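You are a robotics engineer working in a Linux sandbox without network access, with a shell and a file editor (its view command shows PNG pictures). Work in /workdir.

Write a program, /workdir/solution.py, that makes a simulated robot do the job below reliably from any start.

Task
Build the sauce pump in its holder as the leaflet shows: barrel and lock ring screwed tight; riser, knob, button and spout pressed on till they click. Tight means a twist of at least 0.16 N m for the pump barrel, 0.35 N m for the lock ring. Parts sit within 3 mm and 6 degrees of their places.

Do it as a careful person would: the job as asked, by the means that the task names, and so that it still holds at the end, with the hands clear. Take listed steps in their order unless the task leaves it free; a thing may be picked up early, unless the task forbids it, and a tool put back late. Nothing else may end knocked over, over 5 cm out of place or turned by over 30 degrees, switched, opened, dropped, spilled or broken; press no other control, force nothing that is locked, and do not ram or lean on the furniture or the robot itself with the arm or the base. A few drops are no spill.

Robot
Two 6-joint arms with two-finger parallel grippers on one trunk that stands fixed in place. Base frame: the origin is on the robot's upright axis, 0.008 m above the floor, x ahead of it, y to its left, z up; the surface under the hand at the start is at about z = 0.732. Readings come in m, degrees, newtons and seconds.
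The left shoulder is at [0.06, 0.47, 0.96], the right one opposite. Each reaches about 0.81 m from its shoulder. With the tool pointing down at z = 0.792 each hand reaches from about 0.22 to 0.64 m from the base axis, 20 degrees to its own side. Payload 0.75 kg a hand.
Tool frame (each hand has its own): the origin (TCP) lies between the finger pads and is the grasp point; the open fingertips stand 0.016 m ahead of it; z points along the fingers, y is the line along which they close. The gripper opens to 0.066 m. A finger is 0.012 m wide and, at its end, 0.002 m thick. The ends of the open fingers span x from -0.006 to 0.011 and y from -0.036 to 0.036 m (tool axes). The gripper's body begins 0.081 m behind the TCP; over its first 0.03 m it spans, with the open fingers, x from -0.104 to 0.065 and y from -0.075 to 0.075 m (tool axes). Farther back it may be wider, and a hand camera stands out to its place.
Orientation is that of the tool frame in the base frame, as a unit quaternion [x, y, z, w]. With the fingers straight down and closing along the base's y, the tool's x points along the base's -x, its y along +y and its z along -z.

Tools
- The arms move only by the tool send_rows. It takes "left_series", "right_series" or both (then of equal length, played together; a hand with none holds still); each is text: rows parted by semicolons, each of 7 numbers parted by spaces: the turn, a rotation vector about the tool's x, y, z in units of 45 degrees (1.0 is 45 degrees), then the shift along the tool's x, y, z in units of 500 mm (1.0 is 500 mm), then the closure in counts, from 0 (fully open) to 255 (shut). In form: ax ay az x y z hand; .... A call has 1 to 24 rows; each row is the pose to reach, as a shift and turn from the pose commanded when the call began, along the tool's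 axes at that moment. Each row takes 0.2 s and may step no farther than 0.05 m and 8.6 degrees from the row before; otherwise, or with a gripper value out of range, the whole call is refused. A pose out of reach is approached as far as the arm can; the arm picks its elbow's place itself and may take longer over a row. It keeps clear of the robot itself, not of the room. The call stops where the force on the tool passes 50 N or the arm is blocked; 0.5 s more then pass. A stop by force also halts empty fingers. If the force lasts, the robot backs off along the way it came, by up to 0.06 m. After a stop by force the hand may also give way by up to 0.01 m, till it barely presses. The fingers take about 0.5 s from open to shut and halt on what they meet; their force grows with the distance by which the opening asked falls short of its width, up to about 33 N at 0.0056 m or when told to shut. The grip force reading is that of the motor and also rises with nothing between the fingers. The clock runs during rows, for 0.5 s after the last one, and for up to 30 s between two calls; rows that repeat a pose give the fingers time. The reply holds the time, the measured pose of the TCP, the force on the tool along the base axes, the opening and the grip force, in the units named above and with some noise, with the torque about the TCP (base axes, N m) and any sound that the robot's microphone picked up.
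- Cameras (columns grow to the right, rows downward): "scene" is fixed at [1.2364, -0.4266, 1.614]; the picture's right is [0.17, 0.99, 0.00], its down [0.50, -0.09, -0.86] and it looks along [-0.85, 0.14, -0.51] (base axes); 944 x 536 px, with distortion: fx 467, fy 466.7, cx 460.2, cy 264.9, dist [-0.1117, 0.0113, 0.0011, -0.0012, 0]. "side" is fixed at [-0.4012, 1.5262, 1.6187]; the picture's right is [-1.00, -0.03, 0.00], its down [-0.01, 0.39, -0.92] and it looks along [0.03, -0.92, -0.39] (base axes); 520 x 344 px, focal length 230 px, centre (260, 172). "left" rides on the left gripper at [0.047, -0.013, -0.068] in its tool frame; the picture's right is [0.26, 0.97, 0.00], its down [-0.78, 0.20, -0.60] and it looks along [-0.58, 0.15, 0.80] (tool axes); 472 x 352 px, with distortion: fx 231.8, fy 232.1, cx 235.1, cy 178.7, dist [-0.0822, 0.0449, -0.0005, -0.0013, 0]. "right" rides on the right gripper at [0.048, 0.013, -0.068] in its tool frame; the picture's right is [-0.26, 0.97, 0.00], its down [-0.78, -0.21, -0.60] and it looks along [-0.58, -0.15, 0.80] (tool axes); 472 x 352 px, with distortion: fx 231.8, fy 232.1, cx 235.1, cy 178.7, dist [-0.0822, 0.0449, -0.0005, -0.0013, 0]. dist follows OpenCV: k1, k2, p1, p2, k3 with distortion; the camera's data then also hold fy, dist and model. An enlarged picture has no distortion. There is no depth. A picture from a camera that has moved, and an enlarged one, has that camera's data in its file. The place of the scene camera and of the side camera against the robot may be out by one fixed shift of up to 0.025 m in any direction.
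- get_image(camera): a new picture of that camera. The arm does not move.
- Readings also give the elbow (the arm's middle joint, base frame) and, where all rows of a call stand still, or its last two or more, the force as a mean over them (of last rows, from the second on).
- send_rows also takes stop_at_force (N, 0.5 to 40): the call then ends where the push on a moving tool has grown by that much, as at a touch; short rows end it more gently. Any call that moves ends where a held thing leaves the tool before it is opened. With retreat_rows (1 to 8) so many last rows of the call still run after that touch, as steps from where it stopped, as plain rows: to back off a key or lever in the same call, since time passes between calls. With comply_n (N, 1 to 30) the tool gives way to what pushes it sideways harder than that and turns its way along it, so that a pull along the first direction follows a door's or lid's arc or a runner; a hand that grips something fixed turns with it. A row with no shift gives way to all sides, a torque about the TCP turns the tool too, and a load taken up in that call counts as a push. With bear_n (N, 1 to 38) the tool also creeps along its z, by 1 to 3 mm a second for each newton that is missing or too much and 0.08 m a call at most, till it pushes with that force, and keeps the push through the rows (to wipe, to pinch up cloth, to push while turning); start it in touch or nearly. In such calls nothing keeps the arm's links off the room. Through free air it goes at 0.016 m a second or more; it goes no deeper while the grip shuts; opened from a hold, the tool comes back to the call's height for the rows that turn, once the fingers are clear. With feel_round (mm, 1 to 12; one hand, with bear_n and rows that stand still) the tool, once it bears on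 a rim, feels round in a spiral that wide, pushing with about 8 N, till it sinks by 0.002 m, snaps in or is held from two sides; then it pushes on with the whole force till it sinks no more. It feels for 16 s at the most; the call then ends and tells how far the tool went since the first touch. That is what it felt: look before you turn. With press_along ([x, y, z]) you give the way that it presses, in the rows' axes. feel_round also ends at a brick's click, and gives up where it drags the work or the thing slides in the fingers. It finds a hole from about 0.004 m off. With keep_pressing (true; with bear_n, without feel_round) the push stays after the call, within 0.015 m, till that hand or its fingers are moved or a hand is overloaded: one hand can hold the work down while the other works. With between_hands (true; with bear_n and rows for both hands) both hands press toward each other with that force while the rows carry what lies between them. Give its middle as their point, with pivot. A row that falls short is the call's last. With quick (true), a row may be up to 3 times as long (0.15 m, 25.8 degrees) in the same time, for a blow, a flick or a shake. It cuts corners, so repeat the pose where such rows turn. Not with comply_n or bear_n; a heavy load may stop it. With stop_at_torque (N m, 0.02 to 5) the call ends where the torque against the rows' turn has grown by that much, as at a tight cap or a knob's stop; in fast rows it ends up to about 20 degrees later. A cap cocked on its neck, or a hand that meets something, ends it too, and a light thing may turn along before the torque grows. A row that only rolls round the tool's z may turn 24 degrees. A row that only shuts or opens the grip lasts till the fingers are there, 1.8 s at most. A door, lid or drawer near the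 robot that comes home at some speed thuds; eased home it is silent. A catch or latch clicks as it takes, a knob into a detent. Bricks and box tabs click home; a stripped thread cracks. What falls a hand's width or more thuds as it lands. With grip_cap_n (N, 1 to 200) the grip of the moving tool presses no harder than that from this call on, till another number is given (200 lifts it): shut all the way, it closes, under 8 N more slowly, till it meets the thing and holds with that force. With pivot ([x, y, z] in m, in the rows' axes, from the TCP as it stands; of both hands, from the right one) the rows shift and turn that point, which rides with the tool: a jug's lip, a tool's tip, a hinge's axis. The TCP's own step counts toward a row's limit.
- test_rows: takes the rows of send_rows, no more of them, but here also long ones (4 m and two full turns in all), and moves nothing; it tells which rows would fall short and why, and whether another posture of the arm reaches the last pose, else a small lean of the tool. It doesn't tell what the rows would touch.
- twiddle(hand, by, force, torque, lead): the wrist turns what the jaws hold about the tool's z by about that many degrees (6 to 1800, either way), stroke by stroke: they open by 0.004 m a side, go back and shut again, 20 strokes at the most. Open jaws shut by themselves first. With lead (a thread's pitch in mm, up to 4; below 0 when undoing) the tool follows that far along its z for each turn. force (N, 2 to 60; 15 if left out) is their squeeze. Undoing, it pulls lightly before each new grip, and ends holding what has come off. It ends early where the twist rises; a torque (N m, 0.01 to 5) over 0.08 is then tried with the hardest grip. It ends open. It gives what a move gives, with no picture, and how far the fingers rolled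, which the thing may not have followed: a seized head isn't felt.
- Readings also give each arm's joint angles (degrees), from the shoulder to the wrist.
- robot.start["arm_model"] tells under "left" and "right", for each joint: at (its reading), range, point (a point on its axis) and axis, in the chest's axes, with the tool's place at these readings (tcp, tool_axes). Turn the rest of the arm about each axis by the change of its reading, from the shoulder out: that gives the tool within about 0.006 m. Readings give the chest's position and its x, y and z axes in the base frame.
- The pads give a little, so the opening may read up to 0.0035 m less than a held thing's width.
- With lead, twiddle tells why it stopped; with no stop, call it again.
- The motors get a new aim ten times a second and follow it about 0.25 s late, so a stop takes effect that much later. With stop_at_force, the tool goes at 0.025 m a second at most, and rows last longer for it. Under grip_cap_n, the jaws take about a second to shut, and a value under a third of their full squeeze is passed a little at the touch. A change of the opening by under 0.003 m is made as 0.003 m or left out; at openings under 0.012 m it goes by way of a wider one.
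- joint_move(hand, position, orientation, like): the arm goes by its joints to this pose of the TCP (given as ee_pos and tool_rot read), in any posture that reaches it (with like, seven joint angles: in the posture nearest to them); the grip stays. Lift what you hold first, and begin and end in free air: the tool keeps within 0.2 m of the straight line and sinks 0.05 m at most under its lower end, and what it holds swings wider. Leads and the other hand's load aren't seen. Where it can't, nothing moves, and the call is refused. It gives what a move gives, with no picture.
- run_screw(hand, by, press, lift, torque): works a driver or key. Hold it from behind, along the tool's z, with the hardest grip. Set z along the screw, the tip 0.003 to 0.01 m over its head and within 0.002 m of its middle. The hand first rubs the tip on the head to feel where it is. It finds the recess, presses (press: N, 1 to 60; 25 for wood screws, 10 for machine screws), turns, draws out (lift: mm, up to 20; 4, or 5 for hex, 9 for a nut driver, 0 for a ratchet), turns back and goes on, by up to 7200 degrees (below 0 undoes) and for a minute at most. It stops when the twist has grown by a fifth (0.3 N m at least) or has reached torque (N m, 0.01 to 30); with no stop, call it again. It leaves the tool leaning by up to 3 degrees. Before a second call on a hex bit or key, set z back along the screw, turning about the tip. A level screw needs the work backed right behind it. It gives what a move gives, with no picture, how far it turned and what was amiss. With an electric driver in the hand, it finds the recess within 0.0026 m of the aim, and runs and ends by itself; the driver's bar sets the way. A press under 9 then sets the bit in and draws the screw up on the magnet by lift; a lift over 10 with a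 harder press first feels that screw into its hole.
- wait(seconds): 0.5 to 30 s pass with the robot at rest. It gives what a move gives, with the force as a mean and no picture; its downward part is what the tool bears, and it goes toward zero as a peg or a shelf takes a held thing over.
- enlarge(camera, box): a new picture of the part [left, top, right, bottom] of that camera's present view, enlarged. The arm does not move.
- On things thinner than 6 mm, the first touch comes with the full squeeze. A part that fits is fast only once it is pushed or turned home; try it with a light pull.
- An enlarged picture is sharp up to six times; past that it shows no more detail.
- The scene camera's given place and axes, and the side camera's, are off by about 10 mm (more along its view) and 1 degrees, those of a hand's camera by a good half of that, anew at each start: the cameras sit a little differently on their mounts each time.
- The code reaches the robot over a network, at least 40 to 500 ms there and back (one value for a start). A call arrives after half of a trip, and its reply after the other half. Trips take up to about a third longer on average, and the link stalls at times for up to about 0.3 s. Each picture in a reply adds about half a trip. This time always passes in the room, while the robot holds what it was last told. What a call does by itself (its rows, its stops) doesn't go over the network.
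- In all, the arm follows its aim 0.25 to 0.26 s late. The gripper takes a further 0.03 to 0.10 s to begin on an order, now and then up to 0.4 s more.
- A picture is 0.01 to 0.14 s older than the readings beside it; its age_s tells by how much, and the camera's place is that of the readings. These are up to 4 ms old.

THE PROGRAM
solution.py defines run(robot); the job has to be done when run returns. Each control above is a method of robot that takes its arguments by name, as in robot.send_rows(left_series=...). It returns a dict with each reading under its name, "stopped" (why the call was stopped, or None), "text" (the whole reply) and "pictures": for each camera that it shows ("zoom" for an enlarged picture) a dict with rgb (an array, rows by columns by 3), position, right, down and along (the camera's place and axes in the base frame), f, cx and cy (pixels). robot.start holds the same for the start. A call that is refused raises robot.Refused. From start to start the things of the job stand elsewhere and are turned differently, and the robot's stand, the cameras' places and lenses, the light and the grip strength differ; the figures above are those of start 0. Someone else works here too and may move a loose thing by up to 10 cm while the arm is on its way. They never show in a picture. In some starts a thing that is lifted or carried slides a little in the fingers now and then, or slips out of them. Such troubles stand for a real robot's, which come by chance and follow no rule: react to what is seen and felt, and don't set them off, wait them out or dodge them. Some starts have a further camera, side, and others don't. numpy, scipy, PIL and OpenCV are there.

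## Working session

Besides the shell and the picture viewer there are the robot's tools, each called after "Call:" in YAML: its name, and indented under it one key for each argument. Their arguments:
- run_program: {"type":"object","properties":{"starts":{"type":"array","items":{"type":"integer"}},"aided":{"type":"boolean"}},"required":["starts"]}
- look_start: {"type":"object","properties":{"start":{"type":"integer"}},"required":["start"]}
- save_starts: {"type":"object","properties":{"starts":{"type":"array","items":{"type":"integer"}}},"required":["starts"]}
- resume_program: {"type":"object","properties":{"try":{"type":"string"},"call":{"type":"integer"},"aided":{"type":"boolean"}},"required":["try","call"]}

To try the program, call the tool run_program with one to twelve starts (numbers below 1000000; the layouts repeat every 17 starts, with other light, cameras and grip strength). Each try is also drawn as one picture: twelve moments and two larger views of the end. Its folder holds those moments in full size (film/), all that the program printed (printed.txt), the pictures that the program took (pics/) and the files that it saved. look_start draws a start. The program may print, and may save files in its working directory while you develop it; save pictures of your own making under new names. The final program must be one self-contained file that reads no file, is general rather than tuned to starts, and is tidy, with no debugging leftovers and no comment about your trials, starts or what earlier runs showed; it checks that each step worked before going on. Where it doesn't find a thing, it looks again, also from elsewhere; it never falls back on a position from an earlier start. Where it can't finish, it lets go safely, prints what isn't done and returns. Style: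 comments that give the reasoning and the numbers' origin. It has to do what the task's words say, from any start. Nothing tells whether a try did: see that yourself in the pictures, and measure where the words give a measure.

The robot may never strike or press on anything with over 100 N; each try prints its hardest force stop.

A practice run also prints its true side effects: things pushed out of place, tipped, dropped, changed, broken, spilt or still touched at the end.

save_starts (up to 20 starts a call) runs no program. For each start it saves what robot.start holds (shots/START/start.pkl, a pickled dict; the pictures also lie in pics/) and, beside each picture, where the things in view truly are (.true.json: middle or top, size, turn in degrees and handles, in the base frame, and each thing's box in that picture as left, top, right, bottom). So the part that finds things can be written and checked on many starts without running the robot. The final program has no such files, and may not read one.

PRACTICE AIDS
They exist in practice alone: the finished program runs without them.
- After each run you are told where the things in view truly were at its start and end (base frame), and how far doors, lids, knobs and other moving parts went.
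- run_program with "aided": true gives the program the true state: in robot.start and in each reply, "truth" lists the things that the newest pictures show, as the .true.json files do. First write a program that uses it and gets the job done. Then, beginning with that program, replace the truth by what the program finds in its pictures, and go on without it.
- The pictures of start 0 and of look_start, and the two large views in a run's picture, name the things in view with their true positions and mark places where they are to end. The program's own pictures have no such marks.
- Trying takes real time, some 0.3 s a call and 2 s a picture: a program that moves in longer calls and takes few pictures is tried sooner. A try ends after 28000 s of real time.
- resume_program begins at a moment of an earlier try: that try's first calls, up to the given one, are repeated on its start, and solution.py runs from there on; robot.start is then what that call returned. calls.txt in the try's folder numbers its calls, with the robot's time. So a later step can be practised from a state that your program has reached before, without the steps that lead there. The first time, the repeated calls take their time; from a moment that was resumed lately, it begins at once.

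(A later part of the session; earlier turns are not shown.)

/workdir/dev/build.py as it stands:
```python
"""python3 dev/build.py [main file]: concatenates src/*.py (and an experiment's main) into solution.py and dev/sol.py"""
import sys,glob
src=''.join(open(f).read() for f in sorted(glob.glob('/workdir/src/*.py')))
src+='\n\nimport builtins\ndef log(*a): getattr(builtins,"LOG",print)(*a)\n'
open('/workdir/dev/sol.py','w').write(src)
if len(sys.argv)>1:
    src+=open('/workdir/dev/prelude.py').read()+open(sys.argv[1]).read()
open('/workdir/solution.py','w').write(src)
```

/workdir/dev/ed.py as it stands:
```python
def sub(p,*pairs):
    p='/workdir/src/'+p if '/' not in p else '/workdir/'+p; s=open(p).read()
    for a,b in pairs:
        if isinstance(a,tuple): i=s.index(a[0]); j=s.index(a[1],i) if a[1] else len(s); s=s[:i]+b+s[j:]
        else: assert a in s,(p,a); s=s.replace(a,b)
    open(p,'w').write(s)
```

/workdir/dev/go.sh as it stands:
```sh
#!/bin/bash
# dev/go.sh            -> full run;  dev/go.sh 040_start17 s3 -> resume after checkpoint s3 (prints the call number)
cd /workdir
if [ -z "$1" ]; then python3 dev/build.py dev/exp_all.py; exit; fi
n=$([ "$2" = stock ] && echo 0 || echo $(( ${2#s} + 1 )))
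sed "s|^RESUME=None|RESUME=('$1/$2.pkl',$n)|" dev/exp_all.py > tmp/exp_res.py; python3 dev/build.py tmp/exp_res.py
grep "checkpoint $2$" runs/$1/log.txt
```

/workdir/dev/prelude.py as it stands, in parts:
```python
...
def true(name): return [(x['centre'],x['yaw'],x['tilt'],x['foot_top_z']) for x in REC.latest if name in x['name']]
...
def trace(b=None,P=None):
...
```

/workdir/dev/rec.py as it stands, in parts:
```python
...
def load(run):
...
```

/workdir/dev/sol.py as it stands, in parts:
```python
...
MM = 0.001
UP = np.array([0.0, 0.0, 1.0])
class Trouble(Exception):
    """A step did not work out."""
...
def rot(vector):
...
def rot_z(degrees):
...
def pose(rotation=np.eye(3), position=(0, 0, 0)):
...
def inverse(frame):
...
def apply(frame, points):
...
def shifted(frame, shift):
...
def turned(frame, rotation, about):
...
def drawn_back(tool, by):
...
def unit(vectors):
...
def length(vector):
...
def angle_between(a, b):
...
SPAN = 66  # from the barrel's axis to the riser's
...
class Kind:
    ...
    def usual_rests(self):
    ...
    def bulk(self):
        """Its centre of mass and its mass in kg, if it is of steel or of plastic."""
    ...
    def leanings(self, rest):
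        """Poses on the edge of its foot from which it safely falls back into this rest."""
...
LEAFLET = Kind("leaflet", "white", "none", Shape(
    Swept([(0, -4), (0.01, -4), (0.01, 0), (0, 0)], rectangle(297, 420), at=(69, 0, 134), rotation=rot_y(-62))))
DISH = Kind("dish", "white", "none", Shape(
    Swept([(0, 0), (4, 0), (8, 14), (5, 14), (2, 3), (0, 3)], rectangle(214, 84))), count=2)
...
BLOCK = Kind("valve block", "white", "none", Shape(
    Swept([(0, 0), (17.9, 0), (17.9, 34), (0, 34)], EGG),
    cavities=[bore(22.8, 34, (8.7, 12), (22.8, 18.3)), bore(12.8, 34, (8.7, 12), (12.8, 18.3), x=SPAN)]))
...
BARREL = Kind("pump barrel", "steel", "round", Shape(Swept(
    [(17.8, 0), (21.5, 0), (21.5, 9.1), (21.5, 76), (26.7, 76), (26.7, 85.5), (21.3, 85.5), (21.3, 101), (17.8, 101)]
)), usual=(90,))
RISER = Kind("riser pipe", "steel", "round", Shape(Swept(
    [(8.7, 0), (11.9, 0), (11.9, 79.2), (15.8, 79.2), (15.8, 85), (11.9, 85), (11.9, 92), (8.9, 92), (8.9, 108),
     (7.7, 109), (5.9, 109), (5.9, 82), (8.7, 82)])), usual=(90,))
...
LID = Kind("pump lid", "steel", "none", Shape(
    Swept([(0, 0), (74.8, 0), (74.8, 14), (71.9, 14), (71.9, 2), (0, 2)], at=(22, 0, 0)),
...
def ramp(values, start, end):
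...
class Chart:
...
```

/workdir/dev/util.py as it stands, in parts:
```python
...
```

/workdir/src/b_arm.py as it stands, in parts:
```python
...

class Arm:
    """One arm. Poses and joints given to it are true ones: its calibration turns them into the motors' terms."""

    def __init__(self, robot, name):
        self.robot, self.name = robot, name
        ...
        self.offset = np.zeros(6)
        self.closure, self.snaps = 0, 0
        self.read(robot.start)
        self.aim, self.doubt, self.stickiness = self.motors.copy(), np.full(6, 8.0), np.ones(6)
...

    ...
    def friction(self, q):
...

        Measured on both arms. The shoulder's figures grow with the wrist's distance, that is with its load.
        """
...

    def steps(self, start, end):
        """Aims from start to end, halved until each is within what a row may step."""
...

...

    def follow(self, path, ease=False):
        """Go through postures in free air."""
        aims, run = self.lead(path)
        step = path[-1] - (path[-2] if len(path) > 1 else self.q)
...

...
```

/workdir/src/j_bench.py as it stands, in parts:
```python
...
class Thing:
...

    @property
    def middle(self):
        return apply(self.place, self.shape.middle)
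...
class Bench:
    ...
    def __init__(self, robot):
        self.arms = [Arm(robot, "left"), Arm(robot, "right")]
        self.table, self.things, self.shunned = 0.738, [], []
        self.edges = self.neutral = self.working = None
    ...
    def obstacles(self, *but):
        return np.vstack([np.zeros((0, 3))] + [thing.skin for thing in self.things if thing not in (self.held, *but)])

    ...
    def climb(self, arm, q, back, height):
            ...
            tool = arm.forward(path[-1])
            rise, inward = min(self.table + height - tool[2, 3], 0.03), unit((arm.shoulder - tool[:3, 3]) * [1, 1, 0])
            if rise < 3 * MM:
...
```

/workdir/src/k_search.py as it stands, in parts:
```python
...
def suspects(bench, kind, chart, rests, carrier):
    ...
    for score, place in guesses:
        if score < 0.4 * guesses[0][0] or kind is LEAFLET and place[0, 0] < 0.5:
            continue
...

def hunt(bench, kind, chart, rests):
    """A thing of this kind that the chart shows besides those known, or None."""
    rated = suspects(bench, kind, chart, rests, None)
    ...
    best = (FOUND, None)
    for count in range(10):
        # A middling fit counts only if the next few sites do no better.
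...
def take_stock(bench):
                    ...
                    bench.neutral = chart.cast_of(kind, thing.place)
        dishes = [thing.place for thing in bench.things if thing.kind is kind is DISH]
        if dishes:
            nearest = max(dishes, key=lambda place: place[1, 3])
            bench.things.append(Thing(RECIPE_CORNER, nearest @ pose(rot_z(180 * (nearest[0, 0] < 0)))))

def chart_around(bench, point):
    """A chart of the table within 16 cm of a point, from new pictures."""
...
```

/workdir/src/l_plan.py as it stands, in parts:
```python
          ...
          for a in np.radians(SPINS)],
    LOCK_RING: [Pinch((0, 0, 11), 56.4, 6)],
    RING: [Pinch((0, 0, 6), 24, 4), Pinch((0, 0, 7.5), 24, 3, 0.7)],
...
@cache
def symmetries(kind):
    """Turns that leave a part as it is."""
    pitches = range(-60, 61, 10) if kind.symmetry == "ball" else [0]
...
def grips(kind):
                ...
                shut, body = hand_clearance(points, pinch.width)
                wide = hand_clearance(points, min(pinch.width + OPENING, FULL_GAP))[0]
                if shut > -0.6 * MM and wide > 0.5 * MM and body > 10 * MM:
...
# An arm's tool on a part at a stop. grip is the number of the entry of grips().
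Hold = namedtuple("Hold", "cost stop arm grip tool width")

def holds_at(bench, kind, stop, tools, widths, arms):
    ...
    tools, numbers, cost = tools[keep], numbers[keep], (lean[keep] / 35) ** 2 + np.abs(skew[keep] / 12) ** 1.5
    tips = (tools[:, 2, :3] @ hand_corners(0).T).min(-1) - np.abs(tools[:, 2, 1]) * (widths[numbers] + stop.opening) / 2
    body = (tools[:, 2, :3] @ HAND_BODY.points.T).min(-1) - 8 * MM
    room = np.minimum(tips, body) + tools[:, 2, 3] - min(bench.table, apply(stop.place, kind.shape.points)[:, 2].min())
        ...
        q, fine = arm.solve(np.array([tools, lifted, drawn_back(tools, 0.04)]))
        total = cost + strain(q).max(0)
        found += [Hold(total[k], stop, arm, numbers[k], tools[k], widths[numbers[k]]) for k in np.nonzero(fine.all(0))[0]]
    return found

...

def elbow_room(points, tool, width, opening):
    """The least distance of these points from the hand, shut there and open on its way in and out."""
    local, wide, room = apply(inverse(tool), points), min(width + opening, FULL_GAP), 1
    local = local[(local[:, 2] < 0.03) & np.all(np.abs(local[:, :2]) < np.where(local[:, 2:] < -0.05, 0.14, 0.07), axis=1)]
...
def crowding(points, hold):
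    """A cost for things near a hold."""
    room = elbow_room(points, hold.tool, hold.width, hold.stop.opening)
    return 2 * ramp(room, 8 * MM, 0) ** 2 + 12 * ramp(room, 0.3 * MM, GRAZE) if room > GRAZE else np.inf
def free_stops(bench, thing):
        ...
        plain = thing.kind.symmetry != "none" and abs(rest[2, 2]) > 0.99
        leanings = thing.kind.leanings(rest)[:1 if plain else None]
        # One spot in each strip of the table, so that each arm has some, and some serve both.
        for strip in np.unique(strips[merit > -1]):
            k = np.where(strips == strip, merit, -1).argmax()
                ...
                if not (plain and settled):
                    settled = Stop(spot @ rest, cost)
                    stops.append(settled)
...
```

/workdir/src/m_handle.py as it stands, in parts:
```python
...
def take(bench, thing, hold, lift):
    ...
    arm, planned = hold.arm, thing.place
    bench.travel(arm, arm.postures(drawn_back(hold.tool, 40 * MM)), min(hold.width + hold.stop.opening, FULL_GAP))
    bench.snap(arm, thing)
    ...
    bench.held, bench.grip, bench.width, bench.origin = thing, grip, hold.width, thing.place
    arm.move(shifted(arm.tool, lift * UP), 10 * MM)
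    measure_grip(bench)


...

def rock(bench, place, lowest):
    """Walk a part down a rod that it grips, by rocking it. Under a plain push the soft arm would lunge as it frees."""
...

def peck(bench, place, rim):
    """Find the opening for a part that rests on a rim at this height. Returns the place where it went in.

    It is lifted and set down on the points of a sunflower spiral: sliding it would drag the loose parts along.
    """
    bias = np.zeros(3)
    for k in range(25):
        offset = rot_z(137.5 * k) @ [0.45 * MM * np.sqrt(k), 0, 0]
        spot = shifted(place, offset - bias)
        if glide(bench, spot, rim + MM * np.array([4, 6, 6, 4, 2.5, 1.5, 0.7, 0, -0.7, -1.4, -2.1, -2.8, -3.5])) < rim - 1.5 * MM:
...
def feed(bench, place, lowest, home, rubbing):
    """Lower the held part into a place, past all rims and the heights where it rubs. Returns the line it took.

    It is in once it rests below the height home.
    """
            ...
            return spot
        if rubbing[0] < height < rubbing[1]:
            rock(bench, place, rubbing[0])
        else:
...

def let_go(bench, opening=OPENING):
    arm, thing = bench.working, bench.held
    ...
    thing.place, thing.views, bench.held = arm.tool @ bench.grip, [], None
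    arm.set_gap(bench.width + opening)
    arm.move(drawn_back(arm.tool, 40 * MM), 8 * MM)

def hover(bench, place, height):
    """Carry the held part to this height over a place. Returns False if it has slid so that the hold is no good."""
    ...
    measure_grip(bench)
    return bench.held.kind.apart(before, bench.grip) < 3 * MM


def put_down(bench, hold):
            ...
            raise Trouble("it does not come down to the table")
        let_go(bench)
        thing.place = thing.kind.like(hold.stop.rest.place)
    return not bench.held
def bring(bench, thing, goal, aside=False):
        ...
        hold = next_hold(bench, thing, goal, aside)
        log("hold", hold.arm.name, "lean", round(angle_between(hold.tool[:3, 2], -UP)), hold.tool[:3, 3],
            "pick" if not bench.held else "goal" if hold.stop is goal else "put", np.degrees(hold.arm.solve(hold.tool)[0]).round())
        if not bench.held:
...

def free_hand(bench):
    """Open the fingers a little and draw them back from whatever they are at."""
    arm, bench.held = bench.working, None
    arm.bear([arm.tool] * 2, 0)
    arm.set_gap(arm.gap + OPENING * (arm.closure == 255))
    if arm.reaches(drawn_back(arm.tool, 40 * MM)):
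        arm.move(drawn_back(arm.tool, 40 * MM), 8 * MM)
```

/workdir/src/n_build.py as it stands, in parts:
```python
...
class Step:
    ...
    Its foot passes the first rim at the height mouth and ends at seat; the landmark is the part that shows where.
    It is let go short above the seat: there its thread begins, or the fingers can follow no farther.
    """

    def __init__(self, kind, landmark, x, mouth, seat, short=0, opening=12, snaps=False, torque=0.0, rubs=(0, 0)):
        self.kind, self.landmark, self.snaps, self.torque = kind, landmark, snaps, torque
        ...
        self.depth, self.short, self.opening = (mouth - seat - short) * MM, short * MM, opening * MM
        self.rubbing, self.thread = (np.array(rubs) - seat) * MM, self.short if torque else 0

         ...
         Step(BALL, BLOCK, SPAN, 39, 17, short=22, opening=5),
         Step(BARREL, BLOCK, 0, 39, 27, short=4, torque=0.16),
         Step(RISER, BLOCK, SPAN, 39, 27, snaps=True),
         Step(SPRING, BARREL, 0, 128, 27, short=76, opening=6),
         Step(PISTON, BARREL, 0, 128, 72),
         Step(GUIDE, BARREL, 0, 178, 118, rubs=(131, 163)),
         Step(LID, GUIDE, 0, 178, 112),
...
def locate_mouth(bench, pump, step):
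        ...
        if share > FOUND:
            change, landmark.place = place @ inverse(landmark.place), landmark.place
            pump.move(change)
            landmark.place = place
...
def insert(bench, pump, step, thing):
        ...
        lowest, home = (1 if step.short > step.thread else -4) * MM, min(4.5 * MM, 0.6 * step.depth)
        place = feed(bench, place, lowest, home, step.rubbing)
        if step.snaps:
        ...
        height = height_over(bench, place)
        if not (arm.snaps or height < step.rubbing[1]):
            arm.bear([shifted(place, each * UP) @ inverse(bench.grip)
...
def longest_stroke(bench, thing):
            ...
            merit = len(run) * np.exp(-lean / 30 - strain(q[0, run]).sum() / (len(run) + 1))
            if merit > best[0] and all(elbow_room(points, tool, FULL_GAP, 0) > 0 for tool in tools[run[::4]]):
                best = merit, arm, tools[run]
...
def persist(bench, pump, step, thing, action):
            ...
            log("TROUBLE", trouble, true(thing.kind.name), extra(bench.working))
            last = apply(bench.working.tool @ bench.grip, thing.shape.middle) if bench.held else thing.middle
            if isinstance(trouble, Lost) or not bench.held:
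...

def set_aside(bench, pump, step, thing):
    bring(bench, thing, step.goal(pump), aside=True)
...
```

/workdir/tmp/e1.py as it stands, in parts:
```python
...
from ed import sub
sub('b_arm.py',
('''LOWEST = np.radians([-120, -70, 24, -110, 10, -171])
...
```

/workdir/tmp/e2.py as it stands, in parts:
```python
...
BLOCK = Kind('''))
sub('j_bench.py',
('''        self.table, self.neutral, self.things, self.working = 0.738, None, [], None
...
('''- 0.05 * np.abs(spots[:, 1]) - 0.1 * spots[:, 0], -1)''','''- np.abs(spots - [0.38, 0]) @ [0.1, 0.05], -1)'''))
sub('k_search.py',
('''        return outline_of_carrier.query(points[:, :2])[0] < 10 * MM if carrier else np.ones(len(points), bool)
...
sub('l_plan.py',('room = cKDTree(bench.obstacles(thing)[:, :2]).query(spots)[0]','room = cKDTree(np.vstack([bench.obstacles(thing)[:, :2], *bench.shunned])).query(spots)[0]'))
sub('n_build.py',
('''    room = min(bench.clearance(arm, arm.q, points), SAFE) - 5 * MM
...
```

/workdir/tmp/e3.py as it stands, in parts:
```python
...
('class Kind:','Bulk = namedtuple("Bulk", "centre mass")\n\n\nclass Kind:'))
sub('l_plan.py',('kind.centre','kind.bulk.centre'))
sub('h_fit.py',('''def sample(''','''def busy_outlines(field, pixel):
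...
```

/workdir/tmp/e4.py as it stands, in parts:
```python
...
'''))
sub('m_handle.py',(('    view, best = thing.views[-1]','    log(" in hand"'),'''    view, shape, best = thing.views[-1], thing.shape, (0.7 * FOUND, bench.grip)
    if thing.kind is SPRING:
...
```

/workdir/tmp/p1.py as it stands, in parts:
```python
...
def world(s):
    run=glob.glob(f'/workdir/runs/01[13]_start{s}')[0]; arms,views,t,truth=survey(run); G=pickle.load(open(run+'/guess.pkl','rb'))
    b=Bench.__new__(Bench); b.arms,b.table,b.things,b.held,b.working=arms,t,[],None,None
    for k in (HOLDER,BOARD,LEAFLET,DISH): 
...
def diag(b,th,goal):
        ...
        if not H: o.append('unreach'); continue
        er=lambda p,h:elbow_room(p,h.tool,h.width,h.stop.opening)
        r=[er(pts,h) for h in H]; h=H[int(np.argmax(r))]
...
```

```bash
cd /workdir && cp -r src tmp/src_043 && cat > tmp/e.py <<'EOF'
import sys; sys.path.insert(0,'dev')
from ed import sub
sub('b_arm.py',
('''

class Arm:
''','''
HEAVY = 1.3  # kg m: from this moment on the shoulder's motor lifts only slowly, and from about 1.45 not at all


def levers(q):
    """How far out from the shoulder the elbow, the wrist and the TCP are."""
    _, shoulder, elbow, forearm, wrist, _ = np.moveaxis(q, -1, 0)
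    out, up = np.sin(shoulder + elbow), np.cos(shoulder + elbow)
    return np.cumsum([UPPER_ARM[0] * np.cos(shoulder) + UPPER_ARM[2] * np.sin(shoulder), FOREARM * out,
                      HAND * (np.cos(wrist) * out + np.sin(wrist) * np.cos(forearm) * up)], axis=0)


def burden(q, load):
    """The moment on the shoulder, with the arm's own mass lumped at these three points."""
    return np.tensordot([0.8, 1.0, 0.45 + load], levers(q), 1)


class Arm:
'''[1:]),
("        self.closure, self.snaps = 0, 0\n","        self.closure = self.snaps = self.load = 0\n"),
(("        Measured on both arms. The shoulder's","    def steps"),'''        Measured on both arms. The shoulder's figures grow with the wrist's distance and with the load.
        """
        reach = levers(q) @ [0, 1, 1.05 * self.load]
        return (np.radians([0, 2.4 * reach + 0.13, 0.4 + 0.55 * self.load, 0, 0, 0]),
                np.radians([0.16, 1.2 * reach + 0.52, 0.35, 0.17, 0.2, 0.2]) * self.stickiness)

'''),
('''    def follow(self, path, ease=False):
        """Go through postures in free air."""
''','''    def paced(self, path):
        """The path in steps that the shoulder keeps up with; if it falls far behind, the robot stops as if blocked."""
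        result = [self.q]
        for q in path:
            pace = np.radians(max(18 * (HEAVY - burden(q, self.load)), 0.35))
            result.extend(np.linspace(result[-1], q, int(max(result[-1][1] - q[1], 0) / pace) + 2)[1:])
        return result[1:]

    def follow(self, path, ease=False):
        """Go through postures in free air."""
        path = self.paced(path)
'''),
('''    @property
    def q(self):''','''    def inward(self, point):
        return unit((self.shoulder - point) * [1, 1, 0])

    @property
    def q(self):'''))
sub('j_bench.py',
("            rise, inward = min(self.table + height - tool[2, 3], 0.03), unit((arm.shoulder - tool[:3, 3]) * [1, 1, 0])",
 "            rise, inward = min(self.table + height - tool[2, 3], 0.03), arm.inward(tool[:3, 3])"),
("self.table, self.things, self.shunned = 0.738, [], []","self.table, self.things, self.ghosts, self.shunned = 0.738, [], [], []"),
("        return np.vstack([np.zeros((0, 3))] + [thing.skin for thing in self.things if thing not in (self.held, *but)])",
 '''        """Points on the things known, and on the ghosts of those that may still be where they were lost."""
        skins = [thing.skin for thing in self.things + self.ghosts if thing not in (self.held, *but)]
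        return np.vstack([np.zeros((0, 3)), *skins])'''))
sub('l_plan.py',
('''@cache
def symmetries''','''def opened(kind, width, opening=OPENING):
    """The fingers' gap round a part. The tubes get twice the room, so that their collars do not catch."""
    return np.minimum(width + opening * (2 if kind in (BARREL, RISER) else 1), FULL_GAP)


@cache
def symmetries'''),
("min(pinch.width + OPENING, FULL_GAP))[0]","opened(kind, pinch.width))[0]"),
('"cost stop arm grip tool width")','"cost stop arm grip tool width gap")'),
("    tips = (tools[:, 2, :3] @ hand_corners(0).T).min(-1) - np.abs(tools[:, 2, 1]) * (widths[numbers] + stop.opening) / 2\n",
 "    gaps = opened(kind, widths, stop.opening)\n    tips = (tools[:, 2, :3] @ hand_corners(0).T).min(-1) - np.abs(tools[:, 2, 1]) * gaps[numbers] / 2\n"),
('''        total = cost + strain(q).max(0)
        found += [Hold(total[k], stop, arm, numbers[k], tools[k], widths[numbers[k]]) for k in np.nonzero(fine.all(0))[0]]
''','''        total = cost + strain(q).max(0) + 6 * ramp(burden(q[0], kind.bulk.mass), HEAVY - 0.05, HEAVY + 0.15) ** 2
        found += [Hold(total[k], stop, arm, numbers[k], tools[k], widths[numbers[k]], gaps[numbers[k]])
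                  for k in np.nonzero(fine.all(0))[0]]
'''),
("def elbow_room(points, tool, width, opening):","def elbow_room(points, tool, width, wide):"),
("    local, wide, room = apply(inverse(tool), points), min(width + opening, FULL_GAP), 1","    local, room = apply(inverse(tool), points), 1"),
("hold.width, hold.stop.opening)","hold.width, hold.gap)"))
sub('m_handle.py',
("min(hold.width + hold.stop.opening, FULL_GAP))","hold.gap)"),
('''    arm.move(shifted(arm.tool, lift * UP), 10 * MM)
    measure_grip(bench)
''','''    arm.load, start = thing.kind.bulk.mass, arm.tool
    # What is too heavy to lift so far out is drawn nearer first.
    for pull in (0, 0.03, 0.06, 0.09):
        arm.move(shifted(start, lift * UP + pull * arm.inward(start[:3, 3])), 10 * MM)
        if arm.tool[2, 3] - start[2, 3] > 0.4 * lift or burden(arm.q, arm.load) < HEAVY:
            break
    measure_grip(bench)
'''),
(("def rock(","def peck"),'''def sunflower(k):
    """Points that cover a disc evenly, from its middle outward."""
    return rot_z(137.5 * k) @ [0.5 * MM * np.sqrt(k), 0, 0]


def rock(bench, place, home):
    """Walk a part down a rod that it grips, by rocking it. Under a plain push the soft arm would lunge as it frees.

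    Where it stalls above the height home it is pressed harder, and a little aside in case it rests on a rim.
    """
    height, force, stalls = height_over(bench, place), 6, 0
    axis = bench.working.inward(place[:3, 3])
    while height > 1.5 * MM and force < 24:
        here = shifted(place, height * UP + sunflower(2 * stalls))
        poses = [turned(here, rot(axis * np.radians(tilt)), apply(here, bench.held.shape.middle))
                 for tilt in (-4, 0, 4, 0) * 4 + (0,)]
        before, height = height, steer(bench, place, poses, force)
        force, stalls = (force + 2, stalls + 1) if before - height < 0.8 * MM else (max(force - 1, 5), 0)
        if before - height > 6 * MM or stalls and height < home:
            break
    trace()
    if force >= 24:
        raise Trouble("it sticks on the rod")


'''),
('''    for k in range(25):
        offset = rot_z(137.5 * k) @ [0.45 * MM * np.sqrt(k), 0, 0]
''','''    for offset in map(sunflower, range(18)):
'''),
("on the points of a sunflower spiral","on point after point"),
("past all rims and the heights where it rubs. Returns the line it took.\n\n    It is in once it rests below the height home.",
 "past all rims. Returns the line it took.\n\n    Below the height rubbing it grips the rod. It is in once it rests below the height home."),
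('''        if rubbing[0] < height < rubbing[1]:
            rock(bench, place, rubbing[0])''','''        if height < rubbing:
            rock(bench, place, home)'''),
(("def let_go","def hover"),'''def back_off(arm, points):
    """Draw the hand back along its fingers until they are well clear of these points, as far as the arm can."""
    goal = None
    for by in np.arange(20, 91, 10) * MM:
        if not arm.reaches(drawn_back(arm.tool, by)):
            break
        goal = drawn_back(arm.tool, by)
        if by > 35 * MM and hand_clearance(apply(inverse(goal), points), arm.gap)[0] > 15 * MM:
            break
    if goal is not None:
        arm.move(goal, 8 * MM)


def let_go(bench, opening=OPENING):
    arm, thing = bench.working, bench.held
    arm.load = 0
    arm.bear([arm.tool] * 2, 0)
    thing.place, thing.views, bench.held = arm.tool @ bench.grip, [], None
    arm.set_gap(opened(thing.kind, bench.width, opening))
    back_off(arm, thing.skin)


'''),
(("def free_hand",None),'''def free_hand(bench):
    """Open the fingers a little and draw them back from whatever they are at."""
    arm, bench.held = bench.working, None
    arm.load = 0
    arm.bear([arm.tool] * 2, 0)
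    if arm.closure == 255:
        arm.set_gap(arm.gap + OPENING)
    back_off(arm, bench.obstacles())
'''))
sub('n_build.py',
("torque=0.0, rubs=(0, 0)):","torque=0.0, rubs=0):"),
("(np.array(rubs) - seat) * MM","(rubs - seat) * MM"),
("or the fingers can follow no farther.\n","or the fingers can follow no farther.\n    Below the height rubs its seal grips the rod.\n"),
("rubs=(131, 163)","rubs=163"),("step.rubbing[1]","step.rubbing"),
("elbow_room(points, tool, FULL_GAP, 0)","elbow_room(points, tool, FULL_GAP, FULL_GAP)"),
('''            change, landmark.place = place @ inverse(landmark.place), landmark.place
''','''            change = place @ inverse(landmark.place)
'''),
(("            last = apply(bench.working.tool","def set_aside"),'''            ghost = Thing(step.kind, bench.working.tool @ bench.grip if bench.held else thing.place)
            if isinstance(trouble, Lost) or not bench.held:
                free_hand(bench)
            if not tries_left:
                raise
        if not bench.held:
            bench.things.remove(thing)
            over_pump = length((ghost.middle - apply(pump.place @ step.seat, thing.shape.middle))[:2]) < 20 * MM
            bench.ghosts = [ghost] * over_pump
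            found = over_pump and find_on_pump(bench, pump, step) or find_again(bench, step.kind, thing.middle, ghost.middle)
            thing.place, thing.views, bench.ghosts = found.place, found.views, []
            bench.things.append(thing)
            log("found", thing.middle, true(thing.kind.name))


'''))
sub('k_search.py',
('''def hunt(bench, kind, chart, rests):
    """A thing of this kind that the chart shows besides those known, or None."""''','''def hunt(bench, kind, chart, rests, sites=10):
    """A thing of this kind that the chart shows besides those known, or None. So many sites may get a close look."""'''),
("for count in range(10):","for count in range(sites):"),
('''        if score < 0.4 * guesses[0][0] or kind is LEAFLET and place[0, 0] < 0.5:''','''        # The leaflet stands so that the robot can read it.
        if score < 0.4 * guesses[0][0] or kind is LEAFLET and place[0, 0] < 0.5:'''),
('''        dishes = [thing.place for thing in bench.things if thing.kind is kind is DISH]
        if dishes:
''','''        dishes = [thing.place for thing in bench.things if thing.kind is DISH]
        if kind is DISH and dishes:
'''),
(("def chart_around",None),'''def chart_around(bench, points):
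    """A chart of the table within 16 cm of the way between two points, from new pictures."""
    low, high, views = np.min(points, axis=0)[:2], np.max(points, axis=0)[:2], []
    along = np.linspace(*points, int(length(high - low) / 0.12) + 1)[:, :2]
    for x, y in [*(along[-1] + 0.07 * np.array([(1, 1), (1, -1), (-1, -1), (-1, 1)])), *along[::-1]]:
        try:
            arm, q = bench.viewpoint(bench.arms, Thing(LID, pose(position=[x, y, bench.table])), 10)
        except Unseen:
            continue
        bench.travel(arm, q)
        views.append(arm.picture())
    return Chart(views, bench.table, low - 0.16, high + 0.16)


def find_again(bench, kind, *points):
    """Look for a thing that is missing, however it lies: between the two points where it got lost, then everywhere."""
    for everywhere in (False, True) if points else (True,):
        chart = Chart(sweep(bench), bench.table, *TABLE_AREA) if everywhere else chart_around(bench, points)
        for other in bench.things:
            if other.place[2, 3] < bench.table + Chart.CEILING:
                chart.erase(other.kind, other.place)
        for rests in (kind.usual_rests(), kind.rests):
            thing = hunt(bench, kind, chart, rests, 10 if everywhere else 4)
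            if thing:
                return thing
    raise Trouble(f"the {kind.name} is nowhere to be seen")
'''))
sub('tmp/p1.py',("b.arms,b.table,b.things,b.held,b.working=arms,t,[],None,None","b.arms,b.table,b.things,b.held,b.working=arms,t,[],None,None; b.ghosts=[]; b.shunned=[]; b.edges=np.array([[-1,0,.22],[1,0,-.9]])"),("h.width,h.stop.opening","h.width,h.gap"))
EOF
python3 tmp/e.py && python3 dev/build.py && nproc && export OMP_NUM_THREADS=1 && (for g in "17 18 19 20" "21 22 23 24" "25 26 27 28" "29 30 31 32 33"; do python3 tmp/p1.py $g 2>&1 & done; wait) | sort -n | cut -c1-330
```

```text
2
17: spou 10:R22s10>52u'R20>20 36s
18: ASIDE<bloc spou 19:{90h 7.4 holder;206h 20.0 holder @0.55,0.00}L23s10>11s10l' pipe 12:R15s15>3lR42>45 spou 9:L40>50uR20>20 64s
19: butt 5:R25>25uL0>0 spou 9:R40>33u'L0>0 51s
20: ASIDE<bloc pipe 7:L37>50u ASIDE<lid spou 8:L30>43u' 32s
21: ASIDE<bloc pipe 11:R26s15>65u bloc 7:L10>10uL10>10 barr 5:R41>45 spou 15:{44h 20.0 lid;218h 15.7 pipe @0.61,0.11}L22s20>38lL23s9>20uR20>20 86s
22: ASIDE<bloc ball 12:L10>10u ASIDE<barr spou 13:L30>42l' spou 12:L11>11lL40>50 100s
23: barr 5:L21>65 spou 18:{52h 15.7 lid;239h 16.4 pipe @0.61,-0.12}R28s20>21l'R40>50uR10>10 42s
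24: ASIDE<lid lock 9:R45>19u' butt 5:R40>40 spou 16:{68h 20.0 holder;206h 13.1 lid @0.28,-0.30}R10s10>53l'R23s9>20uR20>20 42s
25: bloc 9:R0>0uR20>20 barr 7:L25s15>65 pipe 11:R28>28lR37>50 ASIDE<lid knob 6:R35>35u lock FAIL{unreach;243h 7.0 barrel @0.63,0.02} spou 9:R22s10>52u'R10>10 61s
26: ASIDE<bloc pipe 8:R30>60u spou 8:R30>43u'R0>0 35s
27: ASIDE<bloc pipe 12:L31s15>60u barr 7:L51>35uR0>0 ASIDE<lid spou 14:R5>50s11l lock 6:L50>50 66s
28: pipe 8:R3>3lR42>45 ASIDE<lid knob 5:R20>20u spou 8:R40>50uR0>0 42s
29: barr 5:L21>65 pipe FAIL{8h -5.8 block;533h 20.0 holder @0.65,-0.07} spou 14:R35s20>45s9u'R10>10 59s
30: pipe 7:L31s15>60 ASIDE<lid lock 8:R45>19u' spou 10:R20>53u'R10>10 31s
31: ASIDE<bloc spou 8:L40>33u' pipe 22:{101h 6.2 board;599h 20.0 holder @0.60,-0.06}R45s45>2lR42>45 55s
32: bloc 8:L0>0uL30>30 pipe 8:R31s15>60 spou 8:R40>50uR10>10 28s
33: butt 5:R40>40 spou 21:{10h 18.3 board;201h 13.1 lid @0.72,-0.26}R32s10>10s10l'R40>50uR20>20 42s
```

```bash
cd /workdir && export OMP_NUM_THREADS=1 && mv src src_new && cp -r tmp/src_043 src && python3 dev/build.py && sed 's/h.width,h.gap/h.width,h.stop.opening/' tmp/p1.py > tmp/p1old.py && (for g in 25 29; do python3 tmp/p1old.py $g 2>&1 & done; wait) | cut -c1-330; rm -r src; mv src_new src; python3 dev/build.py; cat dev/off.py | head -40
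```

```text
25: bloc 9:R0>0uR20>20 barr 6:L25s15>65 pipe 11:R28>28lR37>50 ASIDE<lid knob 6:R35>35u lock FAIL{unreach;243h 7.0 barrel @0.63,0.02} spou 9:R22s10>52u'R10>10 26s
29: barr 5:L21>65 pipe 29:{34h -0.2 button;533h 20.0 holder @0.65,-0.07}R48s45>18lL32>55 spou 14:R35s20>45s9u'R10>10 29s
"""offline: arms and views of a logged survey"""
import sys,pickle,os,glob,json,time; sys.path.insert(0,'/workdir/dev')
from sol import *
from util import *
import rec
def raw(run):
    L=rec.load(run)
    class R: start=L[0][2]
    arms={n:Arm(R,n) for n in('left','right')}; views=[]
    for n,kw,r in L[1:]:
        if n=='send_rows':
            for a in arms.values(): a.read(r)
        if n=='get_image' and len(views)<32:
            a=arms[kw['camera']]; v=View(r['pictures'][a.name],a); v.before=a.motors.copy(); v.age=r['pictures'][a.name].get('age_s'); v.truth=r.get('truth',[]); views.append(v)
    return list(arms.values()),views,L
def survey(run):
    arms,views,L=raw(run); c=run+'/cal.pkl'
    if not os.path.exists(c):
        t,m=calibrate(arms,views,0.738); pickle.dump((t,[(a.offset,a.mount) for a in arms]),open(c,'wb'))
    t,cal=pickle.load(open(c,'rb'))
    for a,(o,m) in zip(arms,cal): a.offset,a.mount=o,m
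    for v in views: v.locate()
    truth={}
    for v in views:
        for x in v.truth: 
            if not any(n==x['name'] and length(np.array(c)-x['centre'])<.012 for n,c in truth): truth[(x['name'],tuple(x['centre']))]=x
    return arms,views,t,list(truth.values())
def chart(run,views,t):
    f=run+'/chart.pkl'
    if not os.path.exists(f):
        d=Chart(views,t,(.18,-.75),(.86,.72)); d.views=None; del d.edges; pickle.dump(d,open(f,'wb'))
    c=pickle.load(open(f,'rb')); c.views=views; return c
def state(run,name='state.pkl'):
    import sol
    class U(pickle.Unpickler):
        def persistent_load(s,k): return {**rec._names(vars(sol)),'robot':None}[k]
    return U(open(f'{run}/{name}','rb')).load()
def overlay(v,things,hiders=(),scale=1,g=0.7,cols=((0,255,255),(255,0,255),(255,255,0))):
    im=cv2.resize(gam(v.rgb,g),None,fx=scale,fy=scale,interpolation=cv2.INTER_CUBIC)
    for (sh,P),c in zip(things,cols*9):
```

```bash
cd /workdir && export OMP_NUM_THREADS=1 && ls runs | grep "^04" | tr '\n' ' '; for r in runs/041*; do echo -n "$(basename $r) "; grep END $r/log.txt; done; cat > tmp/r1.py <<'EOF'
import sys; sys.path.insert(0,'/workdir/tmp')
from p1 import *
for s in (24,25,30):
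    b=world(s); th=[t for t in b.things if t.kind is LOCK_RING][0]; P=th.place
    print(s,b.table,th.middle,[(round(length((th.middle-a.shoulder)[:2]),3),np.degrees(a.offset).round(1)) for a in b.arms])
    for a in b.arms:
        o=[]
        for d in (-.01,-.005,0,.005,.01,.02):
            th.place=shifted(P,d*a.inward(P[:3,3])); o.append(len([h for h in picks(b,th) if h.arm is a]))
        print('  ',a.name,o)
print(sorted(round(angle_between(t[:3,2],-UP)) for t in grips(LOCK_RING)[0]))
L=rec.load('runs/042_start35'); print([(j['range']) for j in L[0][2]['arm_model']['left']['joints']] if 'joints' in L[0][2]['arm_model']['left'] else L[0][2]['arm_model']['left'].keys())
EOF
python3 tmp/r1.py
```

```text
040_start17 041_start35 041_start36 041_start37 041_start38 042_start35 042_start36 042_start37 042_start38 043_start38 041_start35 [287] END 3 cpu 89 sim 695.6
041_start36 [417] END 1 cpu 121 sim 998.3
041_start37 [392] END 4 cpu 86 sim 756.1
041_start38 [577] END 4 cpu 138 sim 1446.2
24 0.73440482080765 [ 0.628      -0.022       0.74549662] [(0.751, array([ 1. ,  0.1,  0.2, -3.7,  0.8,  1.2])), (0.723, array([ 0. ,  0.1, -0.6,  0.8,  1.5,  1.4]))]
   left [0, 0, 0, 0, 0, 0]
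   right [0, 2, 4, 10, 18, 36]
25 0.7336274435348461 [0.627      0.016      0.74471924] [(0.726, array([-0.1,  0.2, -0.2,  0. ,  2.3, -0.7])), (0.747, array([-0.5, -0.1,  0.2,  1.2,  1.4, -3.6]))]
   left [0, 2, 0, 4, 14, 30]
   right [0, 0, 0, 0, 0, 2]
30 0.7346750034979191 [ 0.628     -0.047      0.7457668] [(0.768, array([ 0.6,  0.4, -0.6,  0.2, -1.8,  1.3])), (0.708, array([ 0.2,  0.1,  0. , -1.9, -0.7, -0.2]))]
   left [0, 0, 0, 0, 0, 0]
   right [12, 20, 28, 38, 40, 62]
[0, 5, 5, 10, 10, 15, 15, 20, 20, 25, 25, 30, 30, 35, 35, 40, 40, 45, 45, 50, 50, 55, 55, 60, 60, 65, 65, 70, 70, 75, 75, 80, 80, 85, 85, 90, 90, 95, 95, 100, 100, 105, 105, 110, 110, 115, 115, 120, 120, 125, 125, 130, 130, 135, 135, 140, 140, 145, 145, 150, 150, 155, 155, 160, 160, 165, 165, 170, 170, 175, 175, 180]
dict_keys(['at', 'range', 'point', 'axis', 'slides', 'tcp', 'tool_axes'])
```

```bash
cd /workdir && cat > tmp/e.py <<'EOF'
import sys; sys.path.insert(0,'dev')
from ed import sub
sub('l_plan.py',
(("def opened(","@cache\ndef symmetries"),""),
("opened(kind, pinch.width))[0]","min(pinch.width + OPENING, FULL_GAP))[0]"),
("opened(kind, widths, stop.opening)","np.minimum(widths + stop.opening, FULL_GAP)"),
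("LOCK_RING: [Pinch((0, 0, 11), 56.4, 6)],","LOCK_RING: [Pinch((0, 0, 11), 56.4, 6), Pinch((0, 0, 11), 56.4, 1, 2), Pinch((0, 0, 11), 56.4, -4, 6)],"),
('''        leanings = thing.kind.leanings(rest)[:1 if plain else None]
''','''        leanings = thing.kind.leanings(rest)[:1 if plain else None]
        opening = 2 * OPENING if plain and thing.kind in (BARREL, RISER) else OPENING  # so as not to catch the collar
'''),
("Stop(spot @ rest, cost)","Stop(spot @ rest, cost, opening=opening)"))
sub('m_handle.py',("arm.set_gap(opened(thing.kind, bench.width, opening))","arm.set_gap(bench.width + opening)"),
("def let_go(bench, opening=OPENING):","def let_go(bench, opening):"),("        let_go(bench)\n","        let_go(bench, hold.stop.opening)\n"))
sub('n_build.py',("short=4, torque=0.16","short=4, opening=24, torque=0.16"),("Step(RISER, BLOCK, SPAN, 39, 27, snaps=True)","Step(RISER, BLOCK, SPAN, 39, 27, opening=20, snaps=True)"))
sub('tmp/p1.py',("    return b\n","    dz=float(os.environ.get('TZ',t))-t; b.table+=dz\n    for th in b.things: th.place=shifted(th.place,dz*UP)\n    return b\n"))
EOF
python3 tmp/e.py && python3 dev/build.py && export OMP_NUM_THREADS=1 && python3 - <<'EOF'
import json,glob
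o=[]
for d in sorted(glob.glob('/workdir/shots/*')):
    for f in glob.glob(d+'/pics/*scene*.true.json')[:1]:
        T=json.load(open(f)); T=T if isinstance(T,list) else T.get('things',T)
        o+=[(int(d.split('/')[-1]),x['foot_top_z'][0]) for x in T if 'holder' in x['name']][:1]
print(sorted(o))
EOF
(for g in "17 18 19 20 21 22 23 24" "25 26 27 28 29 30 31 32 33"; do TZ=0.724 python3 tmp/p1.py $g 2>&1 & done; wait) | sort -n | cut -c1-330
```

```text
[]
17: spou 10:R22s10>52u'R20>20 15s
18: ASIDE<bloc spou 19:{72h 7.1 holder;211h 20.0 holder @0.55,0.00}L23s10>11s10l' pipe 11:R15s15>3lR42>45 spou 9:L40>50uR20>20 28s
19: butt 5:R25>25uL0>0 spou 9:R40>33u'L0>0 23s
20: ASIDE<bloc pipe 7:L37>50u ASIDE<lid spou 8:L30>43u' 14s
21: ASIDE<bloc pipe 10:L27>60u bloc 7:L10>10uL10>10 barr 6:R41>45 spou 15:{43h 20.0 lid;219h 15.7 pipe @0.61,0.11}L22s20>38lL23s9>20uR20>20 36s
22: ASIDE<bloc ball 12:L10>10u ASIDE<barr spou 13:L30>42l' spou 12:L11>11lL40>50 46s
23: barr 6:L21>65 spou 18:{50h 15.7 lid;248h 16.4 pipe @0.61,-0.12}R28s20>21l'R40>50uR10>10 33s
24: lock 13:R50>50 butt 5:R35>35 spou 18:{58h 20.0 holder;206h 13.1 lid @0.28,-0.30}R10s10>10s10lR40>50uR20>20 34s
25: bloc 9:R0>0uR20>20 barr 7:L25s15>65 pipe 11:R28>28lR37>50 ASIDE<lid lock 12:L45>19u' ASIDE<lid knob 6:R35>35u spou 9:R22s10>52u'R10>10 27s
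26: ASIDE<bloc pipe 8:R30>60u spou 8:R30>43u'R0>0 16s
27: ASIDE<bloc pipe 12:L31s15>60u barr 7:L51>35uR0>0 ASIDE<lid spou 14:R11>11l lock 6:L50>50 spou 8:L40>50uR0>0 33s
28: pipe 8:R3>3lR42>45 ASIDE<lid knob 5:R20>20u spou 8:R40>50uR0>0 25s
29: barr 5:L21>65 pipe 30:{26h -0.3 button;532h 20.0 holder @0.65,-0.07}R47s45>17lR32>55 spou 14:R28s20>28lR51s19>10 30s
30: pipe 7:L35s15>55 ASIDE<lid lock 10:R45>19u' spou 10:R20>53u'R10>10 16s
31: ASIDE<bloc spou 8:L40>33u' pipe 21:{126h 6.2 board;588h 20.0 holder @0.60,-0.06}R45s45>2lR42>45 26s
32: bloc 9:L0>0uL30>30 pipe 8:R31s15>60 spou 8:R40>50uR10>10 13s
33: butt 5:R35>35 spou 20:{10h 18.3 board;203h 13.1 lid @0.72,-0.26}R32s10>10s10l'R40>50uR20>20 25s
```

```bash
cd /workdir && for r in runs/042*; do echo $r; ls -l --time-style=full-iso $r | awk '{print $7,$9}' | grep "stock\|s2.pkl\|log.txt\|calls" | cut -c1-8,19- | tr '\n' ' '; echo; done; df -h /workdir | tail -1; du -sh runs; cat > dev/final.py <<'EOF'
"""python3 dev/final.py: the sources less the development lines -> solution.py"""
import glob,re,ast,builtins,symtable
src=''.join(open(f).read() for f in sorted(glob.glob('/workdir/src/*.py')))
src=''.join(l for l in src.splitlines(True) if not re.match(r'\s*(if [^:]*: )?(log|trace|_tr\.append)\(',l))
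top=symtable.symtable(src,'s','exec'); have={s.get_name() for s in top.get_symbols() if s.is_assigned() or s.is_imported() or s.is_namespace()}
used=set()
def walk(t):
    for s in t.get_symbols():
        if s.is_referenced() and (s.is_global() or t is top): used.add(s.get_name())
        if t is not top and t.get_type()=='function' and s.is_assigned() and not s.is_referenced() and s.get_name()!='_' and not any(s.get_name() in [x.get_name() for x in c.get_symbols()] for c in t.get_children()): print('unused local',t.get_name(),s.get_name())
    for c in t.get_children(): walk(c)
walk(top)
print('undefined',used-have-set(dir(builtins)),'unused',have-used-{'run'},'lines',src.count('\n'),'longest',max(map(len,src.splitlines())))
open('/workdir/solution.py','w').write(src)
EOF
python3 dev/final.py; dev/go.sh
```

```text
runs/042_start35
00:00:00 calls.txt 11:51:17 log.txt 10:58:14 s2.pkl 10:54:10 stock.pkl 
runs/042_start36
00:00:00 calls.txt 11:05:10 log.txt 10:58:00 s2.pkl 10:55:40 stock.pkl 
runs/042_start37
00:00:00 calls.txt 11:41:53 log.txt 10:56:22 s2.pkl 10:53:07 stock.pkl 
runs/042_start38
00:00:00 calls.txt 11:01:04 log.txt 11:00:23 s2.pkl 10:54:55 stock.pkl 
/dev/vda        252G  4.3G   77G   6% /
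2.8G	runs
Traceback (most recent call last):
  File "/workdir/dev/final.py", line 5, in <module>
    top=symtable.symtable(src,'s','exec'); have={s.get_name() for s in top.get_symbols() if s.is_assigned() or s.is_imported() or s.is_namespace()}
    top = _symtable.symtable(code, filename, compile_type)
  File "s", line 1927
    "pick" if not bench.held else "goal" if hold.stop is goal else "put", np.degrees(hold.arm.solve(hold.tool)[0]).round())
IndentationError: unexpected indent
```

```bash
cd /workdir && python3 - <<'EOF'
import sys; sys.path.insert(0,'dev')
from ed import sub
sub('m_handle.py',('hold.tool[:3, 3],\n            "pick"','hold.tool[:3, 3], "pick"'))
EOF
python3 dev/final.py; dev/go.sh
```

```text
unused local clear points
unused local vein_matches j
unused local __init__ marks
unused local guesses tints
unused local guesses pattern
unused local climb inward
unused local viewpoint outward
unused local viewpoint marks
unused local viewpoint eye
unused local examine hiders
unused local symmetries pitches
unused local holds_at total
unused local rock axis
unused local rock here
unused local longest_stroke centre
unused local longest_stroke roll
unused local find_on_pump height
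undefined set() unused {'rot_x', 'FINGER_SECTIONS'} lines 2317 longest 137
```

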